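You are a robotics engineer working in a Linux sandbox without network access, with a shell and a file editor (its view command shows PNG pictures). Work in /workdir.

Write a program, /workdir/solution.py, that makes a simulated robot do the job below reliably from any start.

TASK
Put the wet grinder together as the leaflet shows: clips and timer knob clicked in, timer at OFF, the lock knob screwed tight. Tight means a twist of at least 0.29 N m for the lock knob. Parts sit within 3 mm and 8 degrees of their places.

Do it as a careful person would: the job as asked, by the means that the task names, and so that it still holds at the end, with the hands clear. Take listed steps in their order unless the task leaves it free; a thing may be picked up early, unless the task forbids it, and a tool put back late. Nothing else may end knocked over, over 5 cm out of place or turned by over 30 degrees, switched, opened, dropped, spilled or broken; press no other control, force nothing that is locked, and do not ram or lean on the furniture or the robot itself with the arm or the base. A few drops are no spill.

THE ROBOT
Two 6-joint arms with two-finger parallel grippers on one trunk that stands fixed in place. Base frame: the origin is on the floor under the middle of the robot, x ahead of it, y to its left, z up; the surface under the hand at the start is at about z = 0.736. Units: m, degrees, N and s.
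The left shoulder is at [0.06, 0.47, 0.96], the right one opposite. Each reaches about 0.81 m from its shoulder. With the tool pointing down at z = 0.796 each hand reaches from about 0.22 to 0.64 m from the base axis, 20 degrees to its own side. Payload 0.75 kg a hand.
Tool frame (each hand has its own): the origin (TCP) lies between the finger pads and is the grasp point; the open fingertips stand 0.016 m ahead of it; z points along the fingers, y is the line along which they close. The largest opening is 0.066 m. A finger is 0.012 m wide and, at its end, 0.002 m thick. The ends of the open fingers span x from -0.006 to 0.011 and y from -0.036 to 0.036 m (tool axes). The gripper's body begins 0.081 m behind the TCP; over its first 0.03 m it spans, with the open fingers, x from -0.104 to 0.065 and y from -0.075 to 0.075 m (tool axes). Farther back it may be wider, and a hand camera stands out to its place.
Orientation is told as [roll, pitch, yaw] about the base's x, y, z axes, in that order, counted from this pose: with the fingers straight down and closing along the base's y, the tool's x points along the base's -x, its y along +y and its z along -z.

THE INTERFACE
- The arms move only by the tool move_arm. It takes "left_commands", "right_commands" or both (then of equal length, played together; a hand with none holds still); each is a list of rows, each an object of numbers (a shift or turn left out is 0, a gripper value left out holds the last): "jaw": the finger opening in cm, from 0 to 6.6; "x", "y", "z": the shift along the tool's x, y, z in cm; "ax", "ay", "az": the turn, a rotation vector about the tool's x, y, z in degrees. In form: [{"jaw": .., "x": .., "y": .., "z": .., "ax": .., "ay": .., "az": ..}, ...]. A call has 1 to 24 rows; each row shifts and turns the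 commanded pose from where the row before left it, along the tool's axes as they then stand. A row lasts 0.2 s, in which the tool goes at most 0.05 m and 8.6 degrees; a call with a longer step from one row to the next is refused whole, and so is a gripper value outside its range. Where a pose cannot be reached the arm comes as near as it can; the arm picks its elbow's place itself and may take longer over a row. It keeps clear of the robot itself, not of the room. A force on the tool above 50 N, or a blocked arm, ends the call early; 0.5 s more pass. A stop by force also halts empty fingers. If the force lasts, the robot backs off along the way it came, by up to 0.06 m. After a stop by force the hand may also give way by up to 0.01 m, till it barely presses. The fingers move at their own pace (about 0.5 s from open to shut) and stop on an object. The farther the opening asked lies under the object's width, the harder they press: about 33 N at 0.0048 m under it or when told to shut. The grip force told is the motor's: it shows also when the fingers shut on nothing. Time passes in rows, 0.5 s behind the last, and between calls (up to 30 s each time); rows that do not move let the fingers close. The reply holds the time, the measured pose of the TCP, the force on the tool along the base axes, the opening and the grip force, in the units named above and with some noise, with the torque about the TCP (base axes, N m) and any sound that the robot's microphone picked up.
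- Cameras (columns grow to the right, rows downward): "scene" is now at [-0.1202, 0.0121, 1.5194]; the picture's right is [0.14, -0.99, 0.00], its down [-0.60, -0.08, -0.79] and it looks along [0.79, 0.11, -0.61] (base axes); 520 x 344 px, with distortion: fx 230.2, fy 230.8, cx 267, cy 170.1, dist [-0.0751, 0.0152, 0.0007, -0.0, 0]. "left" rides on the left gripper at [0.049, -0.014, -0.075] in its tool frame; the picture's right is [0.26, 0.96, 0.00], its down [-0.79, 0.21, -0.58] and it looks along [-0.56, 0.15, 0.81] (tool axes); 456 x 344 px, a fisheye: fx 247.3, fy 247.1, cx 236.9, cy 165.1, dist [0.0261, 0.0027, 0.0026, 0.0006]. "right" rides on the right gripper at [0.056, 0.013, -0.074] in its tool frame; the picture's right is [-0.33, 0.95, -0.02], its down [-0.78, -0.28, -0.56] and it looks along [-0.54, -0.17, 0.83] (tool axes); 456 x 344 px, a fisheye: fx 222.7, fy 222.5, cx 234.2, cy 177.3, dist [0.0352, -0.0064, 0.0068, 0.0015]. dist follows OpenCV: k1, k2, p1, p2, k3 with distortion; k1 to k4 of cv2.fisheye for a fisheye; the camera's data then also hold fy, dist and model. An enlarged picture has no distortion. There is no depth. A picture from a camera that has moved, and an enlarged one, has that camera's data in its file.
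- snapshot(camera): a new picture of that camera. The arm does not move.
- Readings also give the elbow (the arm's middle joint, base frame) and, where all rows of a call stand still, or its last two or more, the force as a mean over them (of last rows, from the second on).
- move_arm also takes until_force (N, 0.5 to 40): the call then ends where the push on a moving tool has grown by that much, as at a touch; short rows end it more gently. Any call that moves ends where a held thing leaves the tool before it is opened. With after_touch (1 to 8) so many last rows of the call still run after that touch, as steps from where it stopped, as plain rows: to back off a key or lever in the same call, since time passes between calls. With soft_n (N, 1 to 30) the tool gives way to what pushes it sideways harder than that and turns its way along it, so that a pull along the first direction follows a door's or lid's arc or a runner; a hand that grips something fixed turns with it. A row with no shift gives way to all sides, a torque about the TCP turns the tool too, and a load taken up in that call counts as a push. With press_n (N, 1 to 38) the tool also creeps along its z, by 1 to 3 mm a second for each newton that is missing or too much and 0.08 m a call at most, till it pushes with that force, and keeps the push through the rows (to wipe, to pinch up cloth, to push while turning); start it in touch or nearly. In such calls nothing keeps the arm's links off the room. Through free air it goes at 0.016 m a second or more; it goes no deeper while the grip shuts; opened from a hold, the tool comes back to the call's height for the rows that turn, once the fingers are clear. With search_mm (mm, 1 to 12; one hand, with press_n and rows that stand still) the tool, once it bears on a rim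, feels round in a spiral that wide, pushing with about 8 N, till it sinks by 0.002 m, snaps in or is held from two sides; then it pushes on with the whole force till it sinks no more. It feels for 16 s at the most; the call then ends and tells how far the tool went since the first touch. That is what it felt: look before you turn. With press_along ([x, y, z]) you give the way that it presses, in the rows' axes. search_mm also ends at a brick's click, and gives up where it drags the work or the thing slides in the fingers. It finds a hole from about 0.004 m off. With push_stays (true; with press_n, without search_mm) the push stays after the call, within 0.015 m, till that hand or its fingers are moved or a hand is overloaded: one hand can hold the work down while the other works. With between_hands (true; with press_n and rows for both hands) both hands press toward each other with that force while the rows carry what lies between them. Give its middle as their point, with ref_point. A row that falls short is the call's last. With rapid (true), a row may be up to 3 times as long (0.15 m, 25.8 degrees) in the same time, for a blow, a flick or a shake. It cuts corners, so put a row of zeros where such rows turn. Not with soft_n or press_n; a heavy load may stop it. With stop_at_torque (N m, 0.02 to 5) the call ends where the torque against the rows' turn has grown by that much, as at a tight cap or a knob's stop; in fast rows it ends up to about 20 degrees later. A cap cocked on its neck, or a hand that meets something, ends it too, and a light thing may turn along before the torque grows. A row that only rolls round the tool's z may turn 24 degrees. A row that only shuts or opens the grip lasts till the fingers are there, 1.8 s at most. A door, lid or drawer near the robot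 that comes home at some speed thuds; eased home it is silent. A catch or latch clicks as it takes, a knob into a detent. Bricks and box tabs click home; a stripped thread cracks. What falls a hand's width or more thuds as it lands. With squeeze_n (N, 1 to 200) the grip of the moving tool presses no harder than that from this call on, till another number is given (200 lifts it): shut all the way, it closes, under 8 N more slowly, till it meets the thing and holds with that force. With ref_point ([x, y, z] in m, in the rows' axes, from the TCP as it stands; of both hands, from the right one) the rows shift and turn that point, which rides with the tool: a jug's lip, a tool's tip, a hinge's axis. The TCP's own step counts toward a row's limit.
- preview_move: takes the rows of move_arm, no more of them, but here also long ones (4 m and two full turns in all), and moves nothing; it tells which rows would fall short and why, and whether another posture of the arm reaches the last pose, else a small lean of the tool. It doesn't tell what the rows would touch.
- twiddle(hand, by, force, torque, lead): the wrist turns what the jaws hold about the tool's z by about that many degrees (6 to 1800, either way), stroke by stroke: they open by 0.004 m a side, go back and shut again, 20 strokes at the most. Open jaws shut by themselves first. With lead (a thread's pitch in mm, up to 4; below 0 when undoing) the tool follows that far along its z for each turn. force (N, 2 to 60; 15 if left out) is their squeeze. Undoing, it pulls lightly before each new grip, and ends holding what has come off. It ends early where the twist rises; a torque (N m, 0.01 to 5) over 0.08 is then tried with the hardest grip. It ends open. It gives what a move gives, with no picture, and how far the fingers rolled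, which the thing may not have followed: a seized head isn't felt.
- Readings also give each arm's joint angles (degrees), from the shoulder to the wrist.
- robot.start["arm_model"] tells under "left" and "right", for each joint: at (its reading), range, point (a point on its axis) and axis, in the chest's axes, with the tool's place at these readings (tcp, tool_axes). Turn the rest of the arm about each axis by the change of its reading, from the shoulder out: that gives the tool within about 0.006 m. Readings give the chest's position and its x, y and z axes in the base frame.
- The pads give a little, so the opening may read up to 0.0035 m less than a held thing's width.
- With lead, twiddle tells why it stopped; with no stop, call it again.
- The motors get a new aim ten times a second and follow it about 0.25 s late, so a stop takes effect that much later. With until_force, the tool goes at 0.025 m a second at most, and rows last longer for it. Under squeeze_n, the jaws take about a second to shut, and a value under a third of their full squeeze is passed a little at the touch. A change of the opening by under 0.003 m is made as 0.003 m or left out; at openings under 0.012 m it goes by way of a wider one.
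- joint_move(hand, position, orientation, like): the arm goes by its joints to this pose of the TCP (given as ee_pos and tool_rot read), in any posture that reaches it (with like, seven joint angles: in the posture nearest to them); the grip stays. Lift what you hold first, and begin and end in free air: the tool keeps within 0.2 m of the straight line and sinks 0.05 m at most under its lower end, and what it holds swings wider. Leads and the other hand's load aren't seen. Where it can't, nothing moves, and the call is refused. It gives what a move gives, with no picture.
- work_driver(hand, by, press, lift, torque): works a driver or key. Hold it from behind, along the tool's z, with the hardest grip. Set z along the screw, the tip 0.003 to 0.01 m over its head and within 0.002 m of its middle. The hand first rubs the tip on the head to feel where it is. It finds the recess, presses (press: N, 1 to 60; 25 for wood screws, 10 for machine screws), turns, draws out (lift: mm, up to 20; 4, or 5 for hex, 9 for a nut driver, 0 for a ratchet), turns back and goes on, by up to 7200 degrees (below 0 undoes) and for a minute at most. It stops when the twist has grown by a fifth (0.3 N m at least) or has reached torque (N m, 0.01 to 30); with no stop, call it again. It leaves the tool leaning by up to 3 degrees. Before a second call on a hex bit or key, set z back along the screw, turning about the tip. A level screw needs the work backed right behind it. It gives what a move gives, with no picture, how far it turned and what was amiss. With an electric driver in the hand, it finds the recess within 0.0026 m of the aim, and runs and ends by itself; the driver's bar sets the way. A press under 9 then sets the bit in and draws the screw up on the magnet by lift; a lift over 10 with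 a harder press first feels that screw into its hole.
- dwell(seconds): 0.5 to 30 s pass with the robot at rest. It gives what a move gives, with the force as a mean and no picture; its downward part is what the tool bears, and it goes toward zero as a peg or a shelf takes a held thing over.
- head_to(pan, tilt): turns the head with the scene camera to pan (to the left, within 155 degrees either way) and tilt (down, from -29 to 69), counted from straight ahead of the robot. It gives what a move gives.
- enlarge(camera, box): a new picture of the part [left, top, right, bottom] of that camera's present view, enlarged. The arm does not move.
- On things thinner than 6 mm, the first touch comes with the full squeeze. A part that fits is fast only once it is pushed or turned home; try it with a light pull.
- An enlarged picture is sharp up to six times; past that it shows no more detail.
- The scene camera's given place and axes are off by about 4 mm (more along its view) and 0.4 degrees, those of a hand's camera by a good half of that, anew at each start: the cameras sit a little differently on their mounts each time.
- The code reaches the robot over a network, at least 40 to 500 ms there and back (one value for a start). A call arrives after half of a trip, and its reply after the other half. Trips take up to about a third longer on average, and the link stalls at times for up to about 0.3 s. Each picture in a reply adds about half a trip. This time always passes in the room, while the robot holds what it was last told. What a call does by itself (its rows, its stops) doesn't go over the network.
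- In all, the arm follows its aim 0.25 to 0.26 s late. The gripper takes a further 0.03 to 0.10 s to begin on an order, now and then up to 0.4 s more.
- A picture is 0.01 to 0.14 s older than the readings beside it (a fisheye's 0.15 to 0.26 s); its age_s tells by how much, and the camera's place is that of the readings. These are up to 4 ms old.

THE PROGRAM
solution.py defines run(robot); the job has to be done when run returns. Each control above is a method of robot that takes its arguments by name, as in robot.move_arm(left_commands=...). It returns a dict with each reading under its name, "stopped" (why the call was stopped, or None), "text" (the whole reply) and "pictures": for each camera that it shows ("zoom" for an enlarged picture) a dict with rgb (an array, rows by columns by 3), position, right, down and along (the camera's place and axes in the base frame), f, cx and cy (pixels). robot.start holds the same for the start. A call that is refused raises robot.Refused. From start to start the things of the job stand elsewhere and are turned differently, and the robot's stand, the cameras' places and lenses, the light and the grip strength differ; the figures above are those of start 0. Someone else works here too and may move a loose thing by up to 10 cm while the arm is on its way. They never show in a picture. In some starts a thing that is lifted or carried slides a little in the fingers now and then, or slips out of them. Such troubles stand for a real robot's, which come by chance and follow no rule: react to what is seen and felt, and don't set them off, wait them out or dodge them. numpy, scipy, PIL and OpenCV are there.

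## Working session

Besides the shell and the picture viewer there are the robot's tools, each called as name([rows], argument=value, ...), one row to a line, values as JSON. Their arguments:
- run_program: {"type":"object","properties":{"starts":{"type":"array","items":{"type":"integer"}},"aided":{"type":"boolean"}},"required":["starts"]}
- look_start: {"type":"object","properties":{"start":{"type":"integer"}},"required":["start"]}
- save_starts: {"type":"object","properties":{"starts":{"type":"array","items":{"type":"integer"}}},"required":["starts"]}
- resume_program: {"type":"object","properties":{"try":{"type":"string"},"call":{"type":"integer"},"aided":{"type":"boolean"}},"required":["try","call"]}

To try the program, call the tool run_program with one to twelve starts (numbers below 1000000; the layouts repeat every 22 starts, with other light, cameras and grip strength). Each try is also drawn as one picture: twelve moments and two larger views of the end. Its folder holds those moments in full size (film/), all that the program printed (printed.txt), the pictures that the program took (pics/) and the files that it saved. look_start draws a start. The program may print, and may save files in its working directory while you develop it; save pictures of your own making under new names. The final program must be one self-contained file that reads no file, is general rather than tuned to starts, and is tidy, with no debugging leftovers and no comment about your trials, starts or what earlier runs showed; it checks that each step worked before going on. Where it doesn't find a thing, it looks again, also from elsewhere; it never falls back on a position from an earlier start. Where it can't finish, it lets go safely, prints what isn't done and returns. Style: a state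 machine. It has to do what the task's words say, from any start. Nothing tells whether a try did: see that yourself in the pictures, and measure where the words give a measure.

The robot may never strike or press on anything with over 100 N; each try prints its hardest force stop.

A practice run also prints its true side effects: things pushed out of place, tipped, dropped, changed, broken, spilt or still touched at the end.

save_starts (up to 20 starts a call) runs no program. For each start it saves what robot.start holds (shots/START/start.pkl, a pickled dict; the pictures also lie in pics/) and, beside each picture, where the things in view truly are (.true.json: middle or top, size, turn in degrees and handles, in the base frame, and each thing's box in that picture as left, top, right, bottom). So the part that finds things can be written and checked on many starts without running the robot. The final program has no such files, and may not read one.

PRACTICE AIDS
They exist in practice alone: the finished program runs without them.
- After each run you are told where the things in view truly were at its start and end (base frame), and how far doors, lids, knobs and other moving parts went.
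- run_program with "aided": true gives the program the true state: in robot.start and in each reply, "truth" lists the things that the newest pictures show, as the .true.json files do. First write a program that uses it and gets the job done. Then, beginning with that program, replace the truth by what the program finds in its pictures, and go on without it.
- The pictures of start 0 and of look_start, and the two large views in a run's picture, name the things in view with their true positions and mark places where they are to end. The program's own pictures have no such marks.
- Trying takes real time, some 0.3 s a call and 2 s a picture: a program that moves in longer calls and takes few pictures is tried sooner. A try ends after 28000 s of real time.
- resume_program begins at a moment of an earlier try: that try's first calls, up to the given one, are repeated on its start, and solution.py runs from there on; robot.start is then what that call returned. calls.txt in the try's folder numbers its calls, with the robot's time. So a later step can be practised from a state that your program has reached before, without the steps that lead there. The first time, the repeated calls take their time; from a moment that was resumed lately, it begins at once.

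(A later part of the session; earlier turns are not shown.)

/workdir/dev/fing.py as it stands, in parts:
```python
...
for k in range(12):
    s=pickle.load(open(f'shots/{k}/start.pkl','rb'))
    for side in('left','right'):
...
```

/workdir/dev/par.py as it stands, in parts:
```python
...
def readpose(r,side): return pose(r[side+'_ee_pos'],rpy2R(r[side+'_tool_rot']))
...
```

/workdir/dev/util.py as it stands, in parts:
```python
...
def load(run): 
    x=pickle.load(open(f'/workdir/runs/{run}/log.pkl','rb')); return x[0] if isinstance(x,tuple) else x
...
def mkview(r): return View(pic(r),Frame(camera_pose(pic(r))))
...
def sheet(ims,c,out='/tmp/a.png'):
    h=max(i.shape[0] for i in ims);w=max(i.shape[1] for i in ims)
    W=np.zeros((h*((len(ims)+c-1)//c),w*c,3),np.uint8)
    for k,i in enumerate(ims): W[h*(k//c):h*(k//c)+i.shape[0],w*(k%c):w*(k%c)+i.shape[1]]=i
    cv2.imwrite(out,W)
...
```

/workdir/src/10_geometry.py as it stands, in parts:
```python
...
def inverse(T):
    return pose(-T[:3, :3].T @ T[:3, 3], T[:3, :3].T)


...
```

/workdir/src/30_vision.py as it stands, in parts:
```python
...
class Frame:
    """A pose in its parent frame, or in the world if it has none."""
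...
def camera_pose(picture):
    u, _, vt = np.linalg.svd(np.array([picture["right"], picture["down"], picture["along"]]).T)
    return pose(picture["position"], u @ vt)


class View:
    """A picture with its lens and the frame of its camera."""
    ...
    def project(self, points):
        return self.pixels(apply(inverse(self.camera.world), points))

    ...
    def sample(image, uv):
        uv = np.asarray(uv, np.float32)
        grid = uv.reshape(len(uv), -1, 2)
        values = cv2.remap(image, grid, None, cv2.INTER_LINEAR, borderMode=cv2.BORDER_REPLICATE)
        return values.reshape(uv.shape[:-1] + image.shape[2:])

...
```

```bash
cd /workdir && cat dev/kin.py dev/e10.py dev/kmod.py dev/util.py dev/pre.py dev/col.py
```

```text
import pickle, time
import numpy as np, cv2
from scipy.spatial.transform import Rotation as Rot
R0=np.diag([-1.,1,-1])
def rpy2R(rpy): return Rot.from_euler('xyz',rpy,degrees=True).as_matrix()@R0
def R2rpy(R): return Rot.from_matrix(R@R0.T).as_euler('xyz',degrees=True)
def Rz(a): c,s=np.cos(a),np.sin(a); return np.array([[c,-s,0],[s,c,0],[0,0,1.]])
def Ry(a): c,s=np.cos(a),np.sin(a); return np.array([[c,0,s],[0,1.,0],[-s,0,c]])
def Rx(a): c,s=np.cos(a),np.sin(a); return np.array([[1.,0,0],[0,c,-s],[0,s,c]])
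SH={'left':np.array([.06,.47,.96]),'right':np.array([.06,-.47,.96])}
UP=np.array([.05955,0,.3]);LU=np.linalg.norm(UP);BE=np.arctan2(UP[0],UP[2]);LF=.3;LH=.1997
rad=np.radians;deg=np.degrees
def qread(r,side):
    q=rad(np.array(r[side+'_joint angles'])[[0,1,3,4,5,6]])
    return q*np.array([-1,1,1,-1,1,-1]) if side=='left' else q
def fk(side,q,jac=False):
    R1=Rz(q[0]);R2=R1@Ry(q[1]);e=SH[side]+R2@UP;R3=R2@Ry(q[2]);w=e+R3[:,2]*LF
    R4=R3@Rz(q[3]);R5=R4@Ry(q[4]);R=R5@Rz(q[5]);p=w+R[:,2]*LH
    if not jac: return p,R
    ax=np.array([R1[:,2],R1[:,1],R1[:,1],R3[:,2],R4[:,1],R[:,2]]);pt=np.array([SH[side],SH[side],e,w,w,w])
    return p,R,np.vstack([np.cross(ax,p-pt).T,ax.T])
def ik(side,p,R):
    w=p-R[:,2]*LH-SH[side];d=np.linalg.norm(w)
    c=(d*d-LU*LU-LF*LF)/(2*LU*LF)
    if abs(c)>1: return None
    b=np.arccos(c);q1=np.arctan2(w[1],w[0])
    q2=np.arctan2(np.hypot(w[0],w[1]),w[2])-np.arctan2(LF*np.sin(b),LU+LF*c)-BE;q3=b+BE
    M=(Rz(q1)@Ry(q2+q3)).T@R
    q5=np.arccos(np.clip(M[2,2],-1,1));q4=np.arctan2(M[1,2],M[0,2]);q6=np.arctan2(M[2,1],-M[2,0])
    return np.array([q1,q2,q3,q4,q5,q6])
def okq(q): return q is not None and q[2]>rad(24) and rad(-100)<q[1]<rad(69) and rad(8)<q[4]<rad(124) and abs(q[3])<rad(170) and abs(q[5])<rad(173)
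def tool(head,tilt,spin=0): return Rz(rad(head))@Ry(rad(180-tilt))@Rz(rad(spin))
LOG=[];MOV=[]
class A:
    def __init__(s,robot,side):
        s.robot=robot;s.side=side; s.take(robot.start); s.cp=s.p+np.array([.002,0,.002]); s.cR=rpy2R([0,0,0]); s.verbose=True
        c=robot.start['pictures'][side]; s.camp=s.R.T@(c['position']-s.p); s.camR=s.R.T@np.array([c['right'],c['down'],c['along']]).T; s.c=c
    def take(s,r):
        s.r=r; s.p=np.array(r[s.side+'_ee_pos']); s.R=rpy2R(r[s.side+'_tool_rot']); s.q=qread(r,s.side)
    def row(s,p,R,jaw=None):
        t=s.cR.T@(p-s.cp)*100;a=deg(Rot.from_matrix(s.cR.T@R).as_rotvec())
        row=dict(x=t[0],y=t[1],z=t[2],ax=a[0],ay=a[1],az=a[2])
        if jaw is not None: row['jaw']=jaw
        s.cp=p;s.cR=R
        return {k:float(v) for k,v in row.items()}
    def rows(s,p,R,step=0.04,ang=8,jaw=None):
        p=np.array(p,float);p0,Rs=s.cp,s.cR
        rv=Rot.from_matrix(Rs.T@R).as_rotvec()
        n=max(1,int(np.ceil(max(np.linalg.norm(p-p0)/step,np.degrees(np.linalg.norm(rv))/ang))))
        return [s.row(p0+(p-p0)*i/n,Rs@Rot.from_rotvec(rv*i/n).as_matrix(),jaw) for i in range(1,n+1)]
    def jrows(s,p,R,jaw=None):
        q0=ik(s.side,s.cp,s.cR);q1=ik(s.side,np.array(p,float),R)
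        for n in range(1,200):
            P=[fk(s.side,q0+(q1-q0)*i/n) for i in range(n+1)]
            if all(np.linalg.norm(a[0]-b[0])<.04 and Rot.from_matrix(a[1].T@b[1]).magnitude()<rad(8) for a,b in zip(P,P[1:])): break
        return [s.row(*x,jaw) for x in P[1:]]
    def send(s,rows,**kw):
        for i in range(0,len(rows),24):
            r=s.robot.move_arm(**{s.side+'_commands':rows[i:i+24]},**kw); s.take(r)
            if r['stopped']: print('STOP',r['stopped']); break
        MOV.append(dict(side=s.side,cp=s.cp,cR=s.cR,r={k:v for k,v in r.items() if k!='truth'}))
        return r
    def go(s,p,R,step=0.04,jaw=None,joint=False,**kw):
        if not okq(ik(s.side,np.array(p,float),R)): print('UNREACHABLE',s.side,p); return None
        r=s.send(s.jrows(p,R,jaw) if joint else s.rows(p,R,step=step,jaw=jaw),**kw)
        if s.verbose: s.show()
        return r
    def view(s,target,dist,R,half=.05,tag='',full=True):
        p=np.array(target)-R@(s.camp+s.camR[:,2]*dist)
        if s.go(p,R,joint=True) is None: return
        s.take(s.robot.dwell(seconds=.5))
        if full: snap(s.robot,s.side,tag=tag,arm=s)
        h=s.c['f']*np.arctan(half/dist)
        snap(s.robot,s.side,[s.c['cx']-h,s.c['cy']-h,s.c['cx']+h,s.c['cy']+h],tag=tag,arm=s)
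    def show(s):
        r=s.r
        print(s.side[0],'t',r['time_s'],s.cp.round(3),'err',((s.p-s.cp)*1000).round(1),deg(Rot.from_matrix(s.R@s.cR.T).as_rotvec()).round(1),'F',r[s.side+'_contact_force'],'M',r[s.side+'_moment'],'w',r[s.side+'_gripper_width'],r[s.side+'_grip_force'])
def snap(robot,cam,box=None,tag='',arm=None):
    r=robot.snapshot(camera=cam) if box is None else robot.enlarge(camera=cam,box=[float(b) for b in box])
    r=dict(r); r['cam']=cam; r['tag']=tag; r['box']=box; r['nmov']=len(MOV)
    if arm: r['read']={k:v for k,v in arm.r.items() if k not in('truth','pictures')}
    LOG.append(r); return r
def save():
    pickle.dump((LOG,MOV),open('log.pkl','wb'))
def tau2(q):
    return 6.1*np.sin(q[1]+BE)+3.7*np.sin(q[1]+q[2])+.2
def lag(q,d):
    t=tau2(q)
    return rad(np.array([0,-.95+.22*t,.45,0,.35,0])-d*np.array([.1,.7+.06*t,.5,.15,.25,.15]))
def run(robot):
    L=A(robot,'left');R=A(robot,'right');L.verbose=R.verbose=False
    def jm(a,p,O,**kw):
        r=robot.joint_move(hand=a.side,position=[float(x) for x in p],orientation=[float(x) for x in R2rpy(O)],**kw);a.take(r);a.cp=np.array(p,float);a.cR=O;return r
    jm(L,[0.25,0.47,1.08],tool(0,0));jm(R,[0.40,-0.15,1.0],tool(40,20))
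    rng=np.random.default_rng(0);bias={1:np.zeros(6),-1:np.zeros(6)};D=[]
    def slide(p,O,n,tag,still=0,gain=.5):
        q0=ik('right',R.p,R.R);q1=ik('right',p,O);d=np.sign(q1-q0)*(abs(q1-q0)>rad([.03,.08,.08,.15,.1,.2]))
        b=np.where(d>0,bias[1],np.where(d<0,bias[-1],(bias[1]+bias[-1])/2));rows=[]
        for i in range(1,n+1):
            q=q0+(q1-q0)*i/n;rows+=R.rows(*fk('right',q-lag(q,d)-b))
        R.send(rows+[{'z':0}]*still);q=ik('right',R.p,R.R)
        for s in(1,-1): bias[s]+=gain*(q-q1)*np.where(d==s,1,np.where(d==-s,.4,.3))
        D.append(dict(tag=tag,err=R.p-p,rot=Rot.from_matrix(R.R@O.T).as_rotvec(),q=q,q0=q0,q1=q1,d=d,qc=ik('right',R.cp,R.cR),F=R.r['right_contact_force']))
    for k in range(24):
        p=np.array([.42,-.05,.96])+rng.uniform(-1,1,3)*[.02,.02,.03]-[0,.06,0];O=tool(48+rng.uniform(-20,20),rng.uniform(10,30));st=0 if k%2 else 3
        slide(p+[0,0,.03],O,8,'far',st,.2);slide(p,O,5,'near',st,.3)
        for i in range(4): slide(p,O,1,'fix%d'%i,st)
        for i in range(1,3): slide(p-[0,0,.012*i],O,3 if k%4<2 else 10,'down%d'%i,st)
    pickle.dump(D,open('D.pkl','wb'))
exec(open('/workdir/dev/pre.py').read())
import importlib.util
sp=importlib.util.spec_from_file_location('K','dev/kin.py');K=importlib.util.module_from_spec(sp);sp.loader.exec_module(K)
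cal=pickle.load(open('dev/cal11b.pkl','rb'))
def grav(side,q):
    # rough gravity torques
    def U(q):
        R1=K.Rz(q[0]);R2=R1@K.Ry(q[1]);e=R2@K.UP;R3=R2@K.Ry(q[2]);w=e+R3[:,2]*.3;R=R3@K.Rz(q[3])@K.Ry(q[4])@K.Rz(q[5])
        return 9.81*(.79*(R2@[.02,0,.21])[2]+.32*(e+R3[:,2]*.1)[2]+.41*(e+R3[:,2]*.25)[2]+.8*(w+R@[-.01,0,.09])[2])
    return np.array([(U(q+1e-4*e)-U(q))/1e-4 for e in np.eye(6)])
for side in('right','left'):
    C=[c for c in cal if c['side']==side]
    def feats(c,use):
        q=K.qread(c['read'],side);p,R,J=K.fk(side,q,True);Z=np.zeros((3,3));g=grav(side,q)
        F=dict(off=(J*DEG,2),toolp=(np.vstack([R,Z])*MM,3),toolr=(np.vstack([Z,R])*DEG,3),flex=((J*g)[:,1:]*DEG,1),wp=(np.vstack([np.eye(3),Z])*MM,2),wr=(np.vstack([Z,np.eye(3)])*DEG,2),
           sin=(np.c_[J*np.sin(q),J*np.cos(q)]*DEG,.5))
        return np.hstack([F[u][0] for u in use]),np.concatenate([[F[u][1]]*F[u][0].shape[1] for u in use])
    for use in(['toolr'],['toolr','toolp'],['off'],['off','toolp','toolr'],['off','flex'],['off','toolp','toolr','flex'],['off','toolp','toolr','wp'],['toolp','toolr','wp','wr'],['off','toolp','toolr','wp','wr','flex'],['off','toolp','toolr','sin']):
        s=spread(.5,.15);X=np.vstack([feats(c,use)[0]/s[:,None] for c in C]);pr=feats(C[0],use)[1];y=np.concatenate([difference(c['T'],c['H0'])/s for c in C])
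        A=X.T@X+np.diag(1/pr**2);x=np.linalg.solve(A,X.T@y);res=(y-X@x).reshape(-1,6)*s/spread(1,1)
        loo=[]
        for i in range(len(C)):
            Xi=X[6*i:6*i+6];yi=y[6*i:6*i+6];loo.append((yi-Xi@np.linalg.solve(A-Xi.T@Xi,X.T@y-Xi.T@yi))*s/spread(1,1))
        print(side,use,'\n  ',x.round(2),'\n   rms',np.sqrt((res**2).mean(0)).round(2),'loo',np.sqrt((np.array(loo)**2).mean(0)).round(2))
    for c in C:
        d=difference(c['T'],c['H0'])/spread(1,1);R=c['H0'][:3,:3];q=K.qread(c['read'],side)
        print(d.round(1),(R.T@d[:3]).round(1),(R.T@d[3:]).round(1),np.degrees(np.linalg.solve(K.fk(side,q,True)[2],d*spread(1,1))).round(1),np.degrees(q).round())
import pickle,glob,json,sys,os
np.set_printoptions(suppress=True,linewidth=200,precision=3)
def load(run): 
    x=pickle.load(open(f'/workdir/runs/{run}/log.pkl','rb')); return x[0] if isinstance(x,tuple) else x
def pic(r): return list(r['pictures'].values())[0]
def mkview(r): return View(pic(r),Frame(camera_pose(pic(r))))
def draw(view,bodies,others=None,k=2,crop=None,size=None,label=None):
    im=cv2.cvtColor(view.rgb.astype(np.uint8),cv2.COLOR_RGB2BGR);o=np.zeros(2)
    U=[view.outline(b,bodies if others is None else others,gap=2) for b in bodies]
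    if crop is not None:
        uv=np.vstack([u[1] for u in U]+[np.zeros((0,2))])
        if len(uv)==0: uv=np.array([[0,0],view.size])
        c=(uv.min(0)+uv.max(0))/2;h=(uv.max(0)-uv.min(0)).max()/2+crop
        o=c-h;k=size/(2*h);dims=(size,size)
    else: dims=(int(im.shape[1]*k),int(im.shape[0]*k))
    im=cv2.warpAffine(im,np.float32([[k,0,-o[0]*k],[0,k,-o[1]*k]]),dims,flags=cv2.INTER_CUBIC)
    for _,uv,n in U:
        if len(uv)==0: continue
        a=view.agreement(uv,n)
        for p,s in zip((uv-o)*k,a): cv2.circle(im,(int(p[0]*8),int(p[1]*8)),7,(0,255,0) if s>.3 else (255,0,255),-1,cv2.LINE_AA,3)
    if label: cv2.putText(im,label,(2,12),0,.45,(0,0,0),3);cv2.putText(im,label,(2,12),0,.45,(0,255,255))
    return im
def sheet(ims,c,out='/tmp/a.png'):
    h=max(i.shape[0] for i in ims);w=max(i.shape[1] for i in ims)
    W=np.zeros((h*((len(ims)+c-1)//c),w*c,3),np.uint8)
    for k,i in enumerate(ims): W[h*(k//c):h*(k//c)+i.shape[0],w*(k%c):w*(k%c)+i.shape[1]]=i
    cv2.imwrite(out,W)
def onplane(view,uv,z):
    d=np.c_[(np.array(uv,float).reshape(-1,2)-view.centre)/view.focus,np.ones(len(np.array(uv).reshape(-1,2)))]@view.camera.world[:3,:3].T
    e=view.camera.at;return e+d*((z-e[2])/d[:,2:])
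for f in ['dev/old/10_geometry.py','dev/old/30_vision.py','dev/util.py','dev/par.py']: exec(compile(open('/workdir/'+f).read(),f,'exec'))
exec(open('/workdir/dev/pre.py').read())
shapes={n:build(n) for n in PAR};ims=[];S={}
for run in['003_start0','010_start7','010_start9','010_start11','011_start6']:
    if run.startswith('003'): continue
    L=load(run);SC=Frame(camera_pose(pic(L[0])));SV=[View(pic(r),SC) for r in L[1:5]];print([v.size for v in SV],[v.focus[0] for v in SV],pic(L[0])['f'],pic(L[0])['rgb'].shape,L[1]['box'])
    B=from_truth(L[0]['truth'],SV,shapes)
    for b in B:
        if b.name=='base': R=rot_z(wrap(yaw_of(b.T),np.pi/2));b.T=pose(b.middle-R@b.shape.middle*b.scale,R)
    Fit([(v,b) for v in SV for b in B],{SC:spread(4,.4)},B).run(15,10,6,4,3)
    ims+=[cv2.cvtColor(v.rgb.astype(np.uint8),cv2.COLOR_RGB2BGR) for v in [mkview(L[0])]+SV[2:]]
    for b in B:
        v=max(SV,key=lambda v:len(v.outline(b)[0]));p=b.shape.cloud(.002);e=b.local(v.camera.at);p=p[~b.shape.hides(p+unit(e-p)*.001,e)]
        if b.name=='clip': p=p[p[:,2]>.013]
        c=np.log(v.sample(v.rgb,v.project(b.point(p)))+5);f=np.c_[c[:,0]-c[:,1],c[:,2]-c[:,1],np.exp(c.max(1))/100]
        S.setdefault(b.name,[]).append(np.percentile(f,[15,50,85],axis=0).T.ravel())
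np.set_printoptions(precision=2)
for n in S: print(n);print(np.array(S[n]))
sheet(ims,3)
SZ={}
for k in range(12):
    T=json.load(open(f'shots/{k}/pics/000_scene.true.json'))['things'];s=[sum(t['size'])/.728 for t in T if 'base' in t['name']][0]
    for t in T: SZ.setdefault(t['name'],[]).append(np.array(t['size'])/s)
for n in SZ: print(n,np.mean(SZ[n],0)*1000)
```

```bash
cd /workdir && sed -i 's/p=b.shape.cloud(.002);/p=b.shape.cloud(.002 if b.shape.reach<.09 else .006);/' dev/col.py && time python dev/col.py
```

```text
[array([520, 347]), array([520, 347]), array([520, 347]), array([520, 347])] [np.float64(1053.7), np.float64(1496.8), np.float64(1342.2), np.float64(826.5)] 213.2 (344, 520, 3) [np.float64(186.39441513090412), np.float64(122.0784510975401), np.float64(291.1017536382822), np.float64(191.18529451240965)]
[array([520, 347]), array([520, 347]), array([520, 347]), array([520, 347])] [np.float64(969.9), np.float64(1418.1), np.float64(1263.8), np.float64(834.2)] 230.0 (344, 520, 3) [np.float64(200.7634784240739), np.float64(128.51903101851897), np.float64(323.9976012561454), np.float64(209.85355208768615)]
[array([520, 347]), array([520, 347]), array([520, 347]), array([520, 347])] [np.float64(1058.1), np.float64(1442.0), np.float64(1256.9), np.float64(864.6)] 283.7 (344, 520, 3) [np.float64(199.05587981445416), np.float64(108.49103866797294), np.float64(337.364270169004), np.float64(199.77457630197586)]
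[array([520, 347]), array([520, 347]), array([520, 347]), array([520, 347])] [np.float64(972.5), np.float64(1453.0), np.float64(1290.7), np.float64(815.0)] 247.6 (344, 520, 3) [np.float64(181.4795992441451), np.float64(128.84909835411622), np.float64(313.6321483062293), np.float64(216.0697807350918)]
base
[[ 0.    0.01  0.39 -0.24 -0.1  -0.1   1.19  2.19  2.29]
 [-0.01  0.    0.52 -0.11 -0.07 -0.05  1.24  2.49  2.53]
 [ 0.07  0.08  0.54 -0.09 -0.08 -0.04  0.88  2.22  2.26]
 [-0.02 -0.01  0.38 -0.14 -0.1  -0.09  0.81  2.25  2.3 ]]
coupling
[[-0.02  0.01  0.16 -0.35 -0.03  0.    0.52  0.61  0.84]
 [ 0.    0.04  0.22 -0.31 -0.07 -0.03  0.57  0.72  0.85]
 [ 0.03  0.07  0.28 -0.38 -0.02  0.02  0.51  0.58  0.73]
 [-0.04 -0.01  0.15 -0.37 -0.    0.04  0.42  0.55  0.7 ]]
drum
[[-0.06  0.01  0.15 -0.37 -0.18 -0.05  0.9   1.12  1.38]
 [-0.05  0.01  0.24 -0.4  -0.15 -0.07  0.88  1.02  1.34]
 [-0.    0.07  0.26 -0.35 -0.14 -0.05  0.74  0.92  1.12]
 [-0.2  -0.03  0.1  -0.37 -0.1  -0.04  0.79  0.9   1.01]]
collar
[[-0.43 -0.3   0.09 -0.12  0.35  0.42  0.68  1.2   1.63]
 [-0.51 -0.33  0.11 -0.04  0.35  0.42  0.68  1.1   1.79]
 [-0.63 -0.36  0.18 -0.13  0.38  0.46  0.61  1.02  1.63]
 [-0.53 -0.35  0.04 -0.08  0.42  0.5   0.58  0.93  1.61]]
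cradle
[[-0.    0.03  0.07 -0.18 -0.12 -0.07  1.05  1.43  1.9 ]
 [ 0.01  0.09  0.14 -0.17 -0.12 -0.05  1.57  2.11  2.59]
 [ 0.06  0.11  0.17 -0.22 -0.13 -0.06  1.    1.36  2.  ]
 [-0.02  0.02  0.07 -0.2  -0.12 -0.06  1.07  1.43  1.95]]
stone
[[ 0.01  0.05  0.15 -0.32 -0.12 -0.06  0.55  0.78  1.08]
 [ 0.01  0.05  0.15 -0.32 -0.12 -0.06  0.5   0.75  1.04]
 [ 0.04  0.07  0.2  -0.25 -0.11 -0.08  0.67  0.99  1.33]
 [ 0.06  0.11  0.22 -0.28 -0.14 -0.1   0.6   1.08  1.57]
 [ 0.07  0.12  0.26 -0.32 -0.1  -0.06  0.55  0.79  1.15]
 [ 0.07  0.13  0.27 -0.31 -0.11 -0.06  0.55  0.76  1.08]
 [-0.02  0.02  0.14 -0.35 -0.1  -0.05  0.5   0.77  1.07]
 [-0.02  0.03  0.14 -0.33 -0.11 -0.05  0.52  0.77  1.05]]
wiper
[[-0.47 -0.37 -0.14 -0.48 -0.44 -0.35  0.61  0.78  1.  ]
 [-0.49 -0.17  0.07 -0.48 -0.43 -0.37  0.6   0.75  1.07]
 [-0.53 -0.42 -0.3  -0.65 -0.58 -0.51  0.65  0.91  1.17]
 [-0.51 -0.36 -0.15 -0.68 -0.62 -0.49  0.64  0.86  1.29]
 [-0.49 -0.29 -0.13 -0.73 -0.67 -0.53  0.53  0.69  0.99]
 [-0.49 -0.29 -0.18 -0.72 -0.64 -0.54  0.61  0.7   1.14]
 [-0.64 -0.52  0.04 -0.58 -0.53 -0.46  0.63  0.78  1.1 ]
 [-0.63 -0.31 -0.18 -0.67 -0.57 -0.47  0.56  0.67  0.92]]
sleeve
[[ 0.04  0.21  0.24 -0.43 -0.37 -0.1   1.24  1.37  1.54]
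 [-0.04 -0.02  0.01 -0.1  -0.04 -0.03  0.76  0.79  1.45]]
washer
[[ 0.12  0.21  0.24 -0.91 -0.83 -0.64  0.8   1.38  1.45]
 [ 0.27  0.3   0.45 -1.46 -1.14 -0.7   1.2   1.61  1.86]
 [ 0.35  0.36  0.58 -1.66 -1.13 -0.77  1.08  1.38  1.43]
 [ 0.22  0.23  0.4  -1.58 -1.15 -0.89  0.93  1.23  1.28]]
cover
[[-0.04 -0.03  0.05 -0.17 -0.06 -0.05  1.43  1.63  1.72]
 [-0.04 -0.02  0.05 -0.17 -0.08 -0.07  1.69  1.81  1.86]
 [-0.    0.01  0.1  -0.15 -0.03 -0.02  1.31  1.46  1.51]
 [-0.08 -0.07  0.02 -0.18 -0.03 -0.02  1.27  1.49  1.53]]
clip
[[ 0.18  0.2   0.29 -1.17 -1.03 -0.86  1.32  1.73  2.23]
 [ 0.18  0.23  0.27 -1.15 -1.02 -0.69  1.15  1.47  2.23]
 [ 0.19  0.25  0.33 -1.57 -1.27 -0.91  1.49  1.93  2.41]
 [ 0.21  0.26  0.33 -1.48 -1.2  -0.95  1.57  1.97  2.38]
 [ 0.25  0.27  0.38 -1.39 -1.29 -0.92  1.06  1.99  2.14]
 [ 0.25  0.26  0.37 -1.36 -1.27 -0.82  1.03  2.02  2.12]
 [ 0.19  0.22  0.3  -1.86 -1.57 -0.98  1.06  1.43  2.1 ]
 [ 0.19  0.23  0.29 -1.92 -1.55 -0.91  1.06  1.31  2.02]]
lock
[[-0.01  0.05  0.18 -0.36 -0.13 -0.    0.39  0.52  0.68]
 [ 0.02  0.14  0.25 -0.35 -0.2  -0.04  0.43  0.62  0.91]
 [ 0.03  0.1   0.29 -0.37 -0.16  0.    0.33  0.49  0.67]
 [-0.05 -0.01  0.14 -0.33 -0.09  0.01  0.36  0.52  0.65]]
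timer
[[ 0.38  0.73  0.91 -0.41 -0.26 -0.12  0.65  0.87  1.21]
 [ 0.48  0.78  0.88 -0.31 -0.13 -0.    0.89  1.13  1.53]
 [ 0.65  0.98  1.14 -0.29  0.01  0.21  0.79  1.06  1.32]
 [ 0.49  0.81  1.   -0.61 -0.44 -0.2   0.68  0.92  1.27]]
grinder motor base [239.72 272.48 215.8 ]
drive coupling [51.68 49.43 11.58]
grinder drum [188.87 188.87  88.19]
seal collar [22.92 21.84  9.58]
roller cradle [151.45 111.28  63.1 ]
roller stone [60.43 55.6  55.6 ]
batter wiper [20.17 50.43 42.26]
thrust washer [32.68 31.01  8.75]
drum cover [191.71 191.71  24.92]
axle clip [ 9.58 24.92 22.92]
lock knob [40.26 40.26 27.84]
timer knob [34.59 32.84 23.92]
parts board [293.56 385.05  13.91]
pressure sleeve [20.99 19.98 19.32]
real	0m9.899s
user	0m10.389s
sys	0m0.783s
```

View /tmp/a.png

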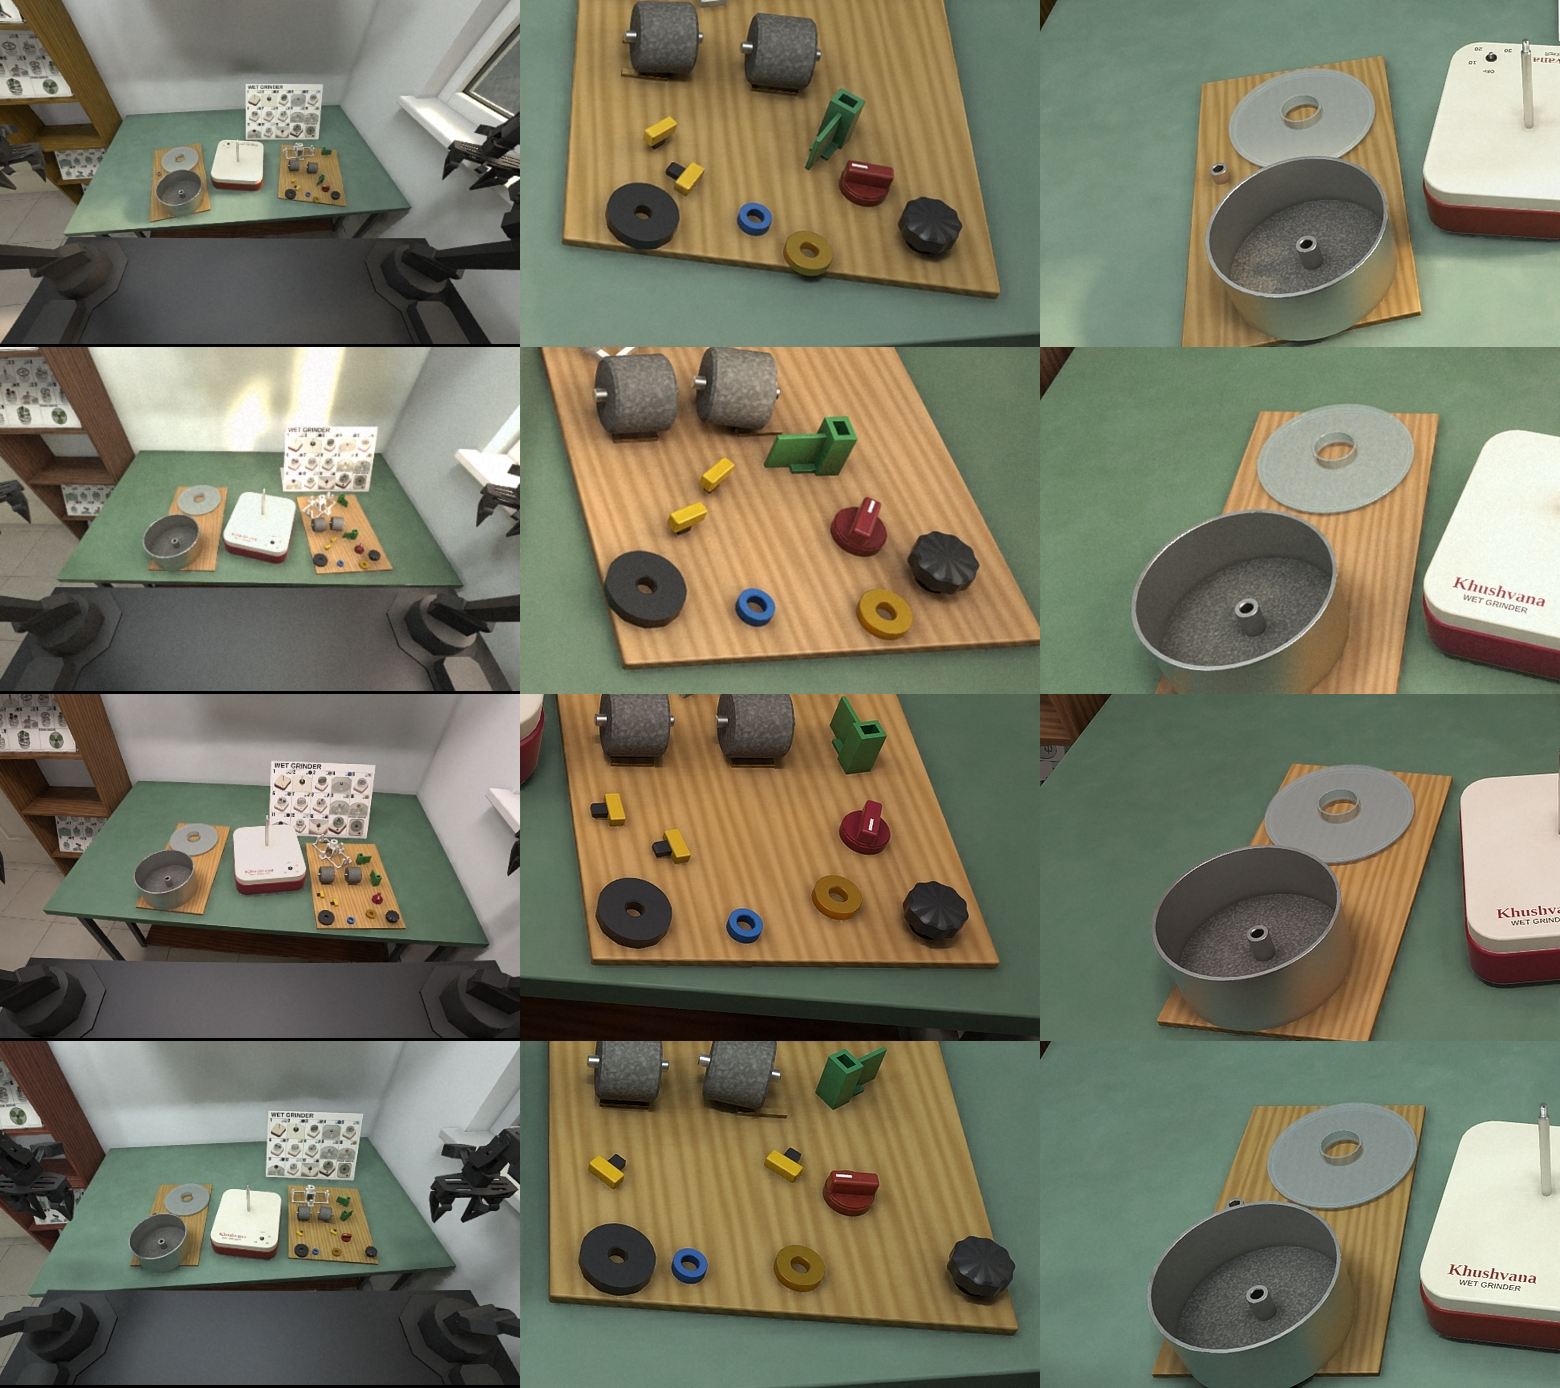

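```bash
cd /workdir && cat > /tmp/b.py <<'E'
exec(open('/workdir/dev/pre.py').read())
ims=[]
for k in range(12):
    S=pickle.load(open(f'shots/{k}/start.pkl','rb'))
    T=json.load(open(f'shots/{k}/pics/000_scene.true.json'))['things']
    b=[t for t in T if 'base' in t['name']][0];print(k,b)
    l,t,r,bt=b['box'];im=cv2.cvtColor(S['pictures']['scene']['rgb'],cv2.COLOR_RGB2BGR)
    cx,cy=int((l+r)/2),int((t+bt)/2);im=cv2.copyMakeBorder(im,150,150,150,150,0)[cy+150-65:cy+150+65,cx+150-130:cx+150+130]
    im=cv2.resize(im,None,fx=2,fy=2,interpolation=cv2.INTER_CUBIC);cv2.putText(im,str(k),(5,20),0,.7,(0,255,255),2);ims.append(im)
sheet(ims,3)
print({k:(v if k!='pictures' else 0) for k,v in S.items() if k not in('text','arm_model')})
print({k:v for k,v in S['pictures']['left'].items() if k!='rgb'})
E
python /tmp/b.py
```

```text
0 {'name': 'grinder motor base', 'centre': [0.596, 0.03, 0.845], 'size': [0.242, 0.275, 0.218], 'yaw': -89.0, 'tilt': 0, 'foot_top_z': [0.736, 0.954], 'box': [255, 170, 315, 238]}
1 {'name': 'grinder motor base', 'centre': [0.552, 0.001, 0.847], 'size': [0.243, 0.276, 0.219], 'yaw': 101.0, 'tilt': 0, 'foot_top_z': [0.738, 0.957], 'box': [228, 170, 304, 237]}
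2 {'name': 'grinder motor base', 'centre': [0.48, 0.014, 0.843], 'size': [0.233, 0.264, 0.209], 'yaw': -76.0, 'tilt': 0, 'foot_top_z': [0.738, 0.948], 'box': [181, 147, 259, 228]}
3 {'name': 'grinder motor base', 'centre': [0.494, 0.064, 0.842], 'size': [0.236, 0.269, 0.213], 'yaw': -95.0, 'tilt': 0, 'foot_top_z': [0.735, 0.948], 'box': [227, 165, 299, 237]}
4 {'name': 'grinder motor base', 'centre': [0.493, 0.037, 0.844], 'size': [0.244, 0.278, 0.22], 'yaw': -83.0, 'tilt': 0, 'foot_top_z': [0.734, 0.954], 'box': [209, 180, 272, 248]}
5 {'name': 'grinder motor base', 'centre': [0.476, 0.059, 0.849], 'size': [0.233, 0.265, 0.21], 'yaw': -82.0, 'tilt': 0, 'foot_top_z': [0.744, 0.954], 'box': [241, 157, 310, 226]}
6 {'name': 'grinder motor base', 'centre': [0.469, 0.034, 0.851], 'size': [0.237, 0.27, 0.214], 'yaw': -97.0, 'tilt': 0, 'foot_top_z': [0.744, 0.957], 'box': [249, 119, 327, 192]}
7 {'name': 'grinder motor base', 'centre': [0.574, 0.039, 0.842], 'size': [0.232, 0.264, 0.209], 'yaw': 86.0, 'tilt': 0, 'foot_top_z': [0.737, 0.946], 'box': [222, 131, 276, 184]}
8 {'name': 'grinder motor base', 'centre': [0.497, 0.112, 0.855], 'size': [0.243, 0.276, 0.218], 'yaw': -98.0, 'tilt': 0, 'foot_top_z': [0.746, 0.964], 'box': [222, 161, 294, 235]}
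9 {'name': 'grinder motor base', 'centre': [0.464, -0.025, 0.851], 'size': [0.247, 0.28, 0.222], 'yaw': -105.0, 'tilt': 0, 'foot_top_z': [0.74, 0.962], 'box': [225, 128, 298, 196]}
10 {'name': 'grinder motor base', 'centre': [0.532, -0.067, 0.852], 'size': [0.246, 0.28, 0.221], 'yaw': -90.0, 'tilt': 0, 'foot_top_z': [0.742, 0.963], 'box': [213, 110, 275, 179]}
11 {'name': 'grinder motor base', 'centre': [0.596, -0.011, 0.853], 'size': [0.24, 0.272, 0.216], 'yaw': -83.0, 'tilt': 0, 'foot_top_z': [0.745, 0.961], 'box': [269, 68, 344, 153]}
{'stopped': None, 'time_s': 0.0, 'left_ee_pos': [0.2814, 0.0718, 1.0751], 'left_tool_rot': [0.9, 0.4, 0.0], 'left_contact_force': [0.2, -0.4, 1.2], 'left_moment': [-0.01, 0.03, 0.01], 'left_gripper_width': 0.066, 'left_grip_force': 0.0, 'left_joint angles': [60.9, 21.3, 0.0, 57.8, 0.0, 101.9, 60.9], 'left_elbow': [0.14, 0.3259, 1.2182], 'right_ee_pos': [0.349, -0.2306, 1.0814], 'right_tool_rot': [-0.4, 0.5, 0.1], 'right_contact_force': [-0.6, -0.3, 0.1], 'right_moment': [0.05, 0.01, -0.03], 'right_gripper_width': 0.066, 'right_grip_force': 0.0, 'right_joint angles': [39.6, 3.7, 0.0, 81.4, 0.0, 95.6, 39.5], 'right_elbow': [0.1209, -0.42, 1.255], 'chest position': [0.0001, 0.0, 0.9599], 'chest axes': [[1.0, 0.0, 0.0], [0.0, 1.0, 0.0], [0.0, 0.0, 1.0]], 'head pan, tilt': [9.4, 56.2], 'pictures': 0}
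{'position': array([0.24 , 0.054, 1.144]), 'right': array([-0.213,  0.977,  0.002]), 'down': array([0.777, 0.168, 0.607]), 'along': array([ 0.593,  0.13 , -0.795]), 'f': 223.8, 'cx': 235.9, 'cy': 174.1, 'fy': 223.7, 'dist': array([0.025, 0.003, 0.006, 0.   ]), 'model': 'fisheye', 'age_s': 0.251}
```

View /tmp/a.png

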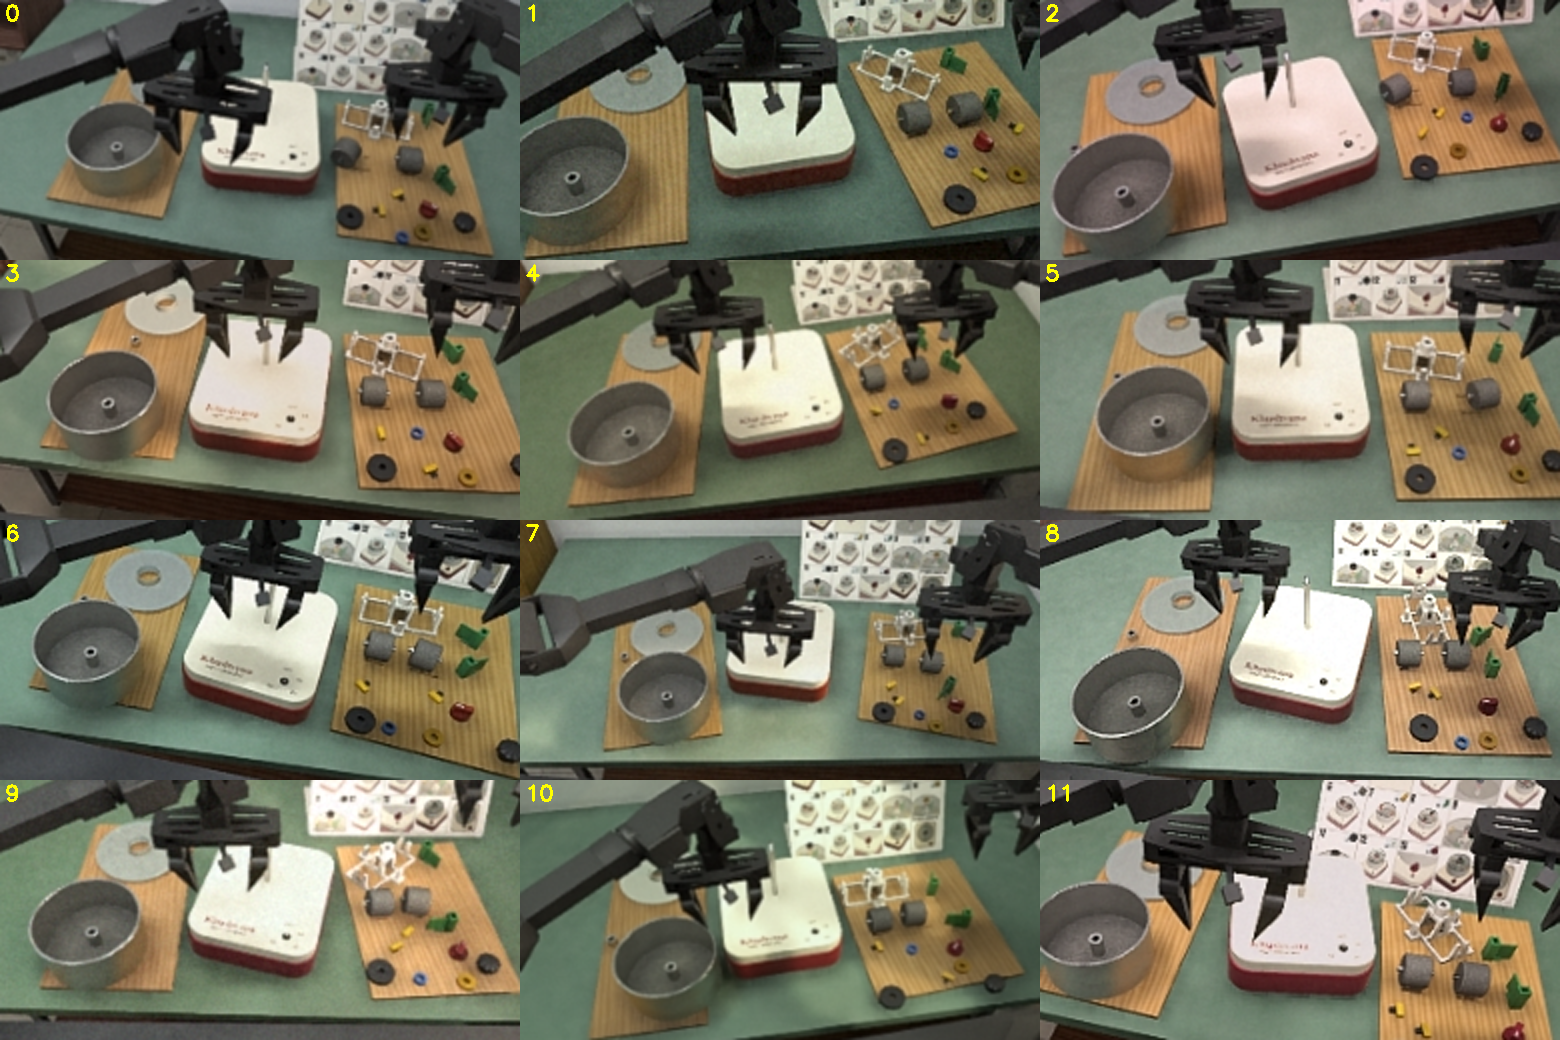

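```bash
cd /workdir; python dev/kmod.py | grep -A2 -E "'wp'" | cut -c1-230; cat > /tmp/b.py <<'E'
exec(open('/workdir/dev/pre.py').read())
ims=[]
for k in range(12):
    S=pickle.load(open(f'shots/{k}/start.pkl','rb'));p=S['pictures']['scene'];v=View(p,Frame(camera_pose(p)))
    g=np.stack(np.meshgrid(np.arange(.3,.8,.004),np.arange(-.5,.5,.004),[.75],indexing='ij'),-1)[:,:,0]
    c=np.log(v.sample(v.rgb,v.project(g))+5).reshape(-1,3);f=np.c_[c[:,0]-c[:,1],c[:,2]-c[:,1],np.exp(c.max(1))]
    w=f[(f[:,0]>.12)&(f[:,1]<-.25)&(f[:,2]>70)];t=f[(f[:,0]<-.08)&(f[:,2]>50)]
    m=[(inverse(readpose(S,s))@camera_pose(S['pictures'][s]))[:3,3]*1000 for s in('left','right')]
    print(k,'wood',np.median(w,0).round(2),w.std(0).round(2),'table',np.median(t,0).round(2),t.std(0).round(2),np.round(m).tolist())
print(S['arm_model']['right']['joints'] if 'joints' in S['arm_model']['right'] else S['arm_model']['right'])
for run in['010_start7','011_start6']:
    v=mkview(load(run)[0]);g=np.stack(np.meshgrid(np.arange(.4,-.1,-.002),np.arange(.7,-.7,-.002),[.833],indexing='ij'),-1)[:,:,0]
    im=cv2.cvtColor((v.sample(v.rgb,v.project(g))*1.6).clip(0,255).astype(np.uint8),cv2.COLOR_RGB2BGR)
    for x in(.2,.1,0): cv2.line(im,(330,int((.4-x)/.002)),(370,int((.4-x)/.002)),(0,255,255))
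    for y in(.47,-.47): cv2.circle(im,(int((.7-y)/.002),int(.34/.002)),3,(0,255,255))
    ims.append(im)
sheet(ims,1)
E
python /tmp/b.py; cat dev/cal.py
```

```text
right ['off', 'toolp', 'toolr', 'wp'] 
   [ 0.18  0.34 -0.06 -0.78 -0.78  0.05  1.26  0.14 -0.02  0.14 -0.09  0.12 -2.56 -0.04  3.66] 
   rms [0.41 0.49 0.48 0.09 0.06 0.06] loo [0.47 0.55 0.52 0.1  0.07 0.06]
right ['toolp', 'toolr', 'wp', 'wr'] 
   [ 1.57  0.39 -1.7   0.06  0.06  0.37  0.56  0.71  0.26 -0.47 -0.85  0.54] 
   rms [0.67 1.12 0.71 0.15 0.11 0.17] loo [0.73 1.22 0.74 0.17 0.12 0.18]
right ['off', 'toolp', 'toolr', 'wp', 'wr', 'flex'] 
   [ 0.19  0.56  0.57 -0.66 -0.78  0.05  1.24  0.2  -0.01  0.12 -0.09  0.12 -2.77 -0.68  3.72 -0.1  -0.09  0.01  0.02  0.22  0.01 -0.38 -0.24] 
   rms [0.41 0.43 0.24 0.09 0.07 0.05] loo [0.48 0.48 0.28 0.1  0.08 0.05]
--
left ['off', 'toolp', 'toolr', 'wp'] 
   [-0.23 -0.09  0.14  0.04 -1.18  1.03  1.38 -0.09 -0.29 -0.22 -0.13  2.31 -2.53  2.77  1.83] 
   rms [1.04 1.43 0.5  0.23 0.2  0.2 ] loo [1.28 1.72 0.57 0.26 0.22 0.22]
left ['toolp', 'toolr', 'wp', 'wr'] 
   [ 0.66 -0.01 -3.11 -0.17 -0.3   3.96 -0.59 -0.34 -0.4  -0.48 -0.76  0.44] 
   rms [1.32 1.74 0.71 0.46 0.23 0.32] loo [1.52 2.05 0.76 0.58 0.27 0.37]
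left ['off', 'toolp', 'toolr', 'wp', 'wr', 'flex'] 
   [-0.17 -0.33  0.72 -0.09 -1.22  0.95  1.32 -0.13  0.3  -0.24 -0.13  2.13 -2.82  2.81  1.11  0.26  0.08 -0.33 -0.02  0.16 -0.31 -0.05 -0.02] 
   rms [1.02 1.41 0.44 0.21 0.2  0.21] loo [1.33 1.76 0.53 0.27 0.25 0.23]
0 wood [  0.21  -0.38 142.49] [ 0.04  0.07 24.97] table [ -0.18  -0.08 116.08] [ 0.04  0.06 20.99] [[48.0, -14.0, -75.0], [55.0, 12.0, -73.0]]
1 wood [  0.18  -0.46 145.78] [ 0.06  0.1  22.06] table [ -0.21  -0.13 102.6 ] [ 0.07  0.09 19.4 ] [[50.0, -9.0, -69.0], [52.0, 18.0, -73.0]]
2 wood [  0.32  -0.41 175.25] [ 0.05  0.08 33.73] table [ -0.09  -0.11 135.55] [ 0.02  0.05 16.62] [[53.0, -18.0, -71.0], [52.0, 9.0, -72.0]]
3 wood [  0.27  -0.43 175.04] [ 0.07  0.09 27.35] table [ -0.12  -0.18 124.56] [ 0.05  0.08 17.22] [[51.0, -17.0, -72.0], [54.0, 11.0, -73.0]]
4 wood [  0.24  -0.45 156.84] [ 0.04  0.08 32.19] table [ -0.11  -0.28 112.97] [ 0.03  0.06 15.1 ] [[51.0, -18.0, -74.0], [55.0, 11.0, -74.0]]
5 wood [  0.22  -0.42 165.38] [ 0.04  0.08 28.79] table [ -0.12  -0.12 131.86] [ 0.04  0.06 17.46] [[48.0, -19.0, -75.0], [45.0, 17.0, -71.0]]
6 wood [  0.17  -0.49 153.54] [ 0.07  0.1  25.49] table [ -0.21  -0.13 132.25] [ 0.06  0.09 26.83] [[52.0, -9.0, -70.0], [49.0, 18.0, -69.0]]
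7 wood [  0.19  -0.43 148.53] [ 0.1   0.08 26.28] table [ -0.15  -0.14 133.02] [ 0.04  0.05 24.45] [[53.0, -13.0, -75.0], [48.0, 9.0, -69.0]]
8 wood [  0.24  -0.32 188.29] [ 0.03  0.07 34.92] table [ -0.13  -0.12 146.39] [ 0.03  0.07 22.99] [[49.0, -20.0, -71.0], [50.0, 13.0, -71.0]]
9 wood [  0.24  -0.38 202.59] [ 0.04  0.08 31.93] table [ -0.15  -0.22 144.37] [ 0.05  0.09 22.27] [[47.0, -10.0, -70.0], [49.0, 9.0, -73.0]]
10 wood [  0.19  -0.45 147.72] [ 0.05  0.08 28.81] table [ -0.2   -0.18 124.73] [ 0.05  0.09 20.8 ] [[51.0, -9.0, -73.0], [47.0, 13.0, -69.0]]
11 wood [  0.28  -0.46 186.08] [ 0.05  0.11 35.59] table [ -0.16  -0.16 132.94] [ 0.04  0.09 19.62] [[42.0, -16.0, -69.0], [56.0, 12.0, -73.0]]
{'at': [39.61, 3.73, 0.0, 81.37, 0.04, 95.63, 39.45], 'range': [[-175.0, 175.0], [-104.0, 70.0], [0.0, 0.0], [2.0, 178.0], [-175.0, 175.0], [-105.0, 126.0], [-175.0, 175.0]], 'point': [[0.06, -0.47, -0.0481], [0.06, -0.47, 0.0], [0.06, -0.47, 0.0], [0.1208, -0.4197, 0.2955], [0.2743, -0.2926, 0.3126], [0.3511, -0.2291, 0.3211], [0.35, -0.2299, 0.2164]], 'axis': [[0.0, 0.0, 1.0], [-0.6376, 0.7704, 0.0], [0.0, 0.0, 0.0], [-0.6376, 0.7704, 0.0], [0.7676, 0.6352, 0.0855], [-0.6376, 0.7704, 0.0007], [-0.0102, -0.0075, -0.9999]], 'slides': [False, False, False, False, False, False, False], 'tcp': [0.3491, -0.2306, 0.1214], 'tool_axes': [[-1.0, -0.002, 0.0094], [-0.002, 1.0, -0.0075], [-0.0094, -0.0075, -0.9999]]}
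exec(open('/workdir/dev/pre.py').read())
L=load('011_start6');shapes={n:build(n) for n in PAR}
SC=Frame(camera_pose(pic(L[0])));SV=[View(pic(r),SC) for r in L[1:5]]
B=from_truth(L[0]['truth'],SV,shapes)
for b in B:
    if b.name=='base': R=rot_z(wrap(yaw_of(b.T),np.pi/2));b.T=pose(b.middle-R@b.shape.middle*b.scale,R)
T0=SC.T
pairs=[(v,b) for v in SV for b in B]
Fit(pairs,{SC:spread(4,.4)},B).run(15,10,6,4,3)
Fit(pairs,{SC:spread(4,.4),**{b:spread(.5,[.01,.01,1]) for b in B}},B).run(3,2,1.5)
print('scene cam err',difference(SC.T,T0)/spread(1,1))
sheet([draw(v,B,k=1.5) for v in SV],2,'/tmp/b.png')
out=[];ims=[]
for side in('right','left'):
    H=Frame();J=[r for r in L if r['tag']=='jaw' and r['cam']==side]
    C=Frame(inverse(readpose(J[0]['read'],side))@camera_pose(pic(J[0])),H);pairs=[]
    for r in J:
        F=fingers(H,r['read'][side+'_gripper_width']);v=View(pic(r),C,F);pairs+=[(v,f) for f in F]
    M0=C.T;Fit(pairs,{C:spread(2.3,.23)}).run(4,3,2,1,.7);print(side,difference(C.T,M0)/spread(1,1));M=C.T
    for r in L:
        if r['tag']!='cal' or r['cam']!=side: continue
        H=Frame(readpose(r['read'],side));H0=H.T;C=Frame(M,H);v=View(pic(r),C,fingers(H,r['read'][side+'_gripper_width']))
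        P=[];N=[]
        for b in B:
            p,uv,n=v.outline(b,B);P.append(b.point(p));N.append(n)
        P=np.vstack(P);N=np.vstack(N);k=max(1,len(P)//250);P=P[::k];N=N[::k]
        g=np.arange(-8,8.1,1)*DEG;RV=np.array(np.meshgrid(g,g,g[::2])).reshape(3,-1).T;RM=Rotation.from_rotvec(RV).as_matrix()
        seen=apply(inverse(C.world),P)@RM;uv=v.pixels(seen);sc=(v.agreement(uv,N[None],2.5)*v.shows(uv)).mean(1)
        best=None
        for i in np.argsort(-sc)[[0,3,10]]:
            H.T=H0@M@pose(R=RM[i])@inverse(M)
            f=Fit([(v,b) for b in B],{H:spread(10,4)},B);f.run(8,6,4,3,2,1.5)
            S=np.array([v.score(b,B) for b in B]);s=S[:,0]@S[:,1]/S[:,1].sum()
            if best is None or s>best[0]: best=(s,H.T,f.covariance(H))
            if s>.5: break
        H.T=best[1];d=difference(H.T,H0)/spread(1,1)
        print(side,'%.2f'%best[0],H0[:3,3],d.round(1),(np.sqrt(np.diag(best[2]))/spread(1,1)).round(1),r['read'][side+'_joint angles'])
        out.append(dict(side=side,read=r['read'],T=H.T,H0=H0,cov=best[2],s=best[0]));ims.append(draw(v,B,k=.85,label='%d %.2f'%(len(out)-1,best[0])))
pickle.dump(out,open('dev/cal11.pkl','wb'));sheet(ims[::3],4)
```

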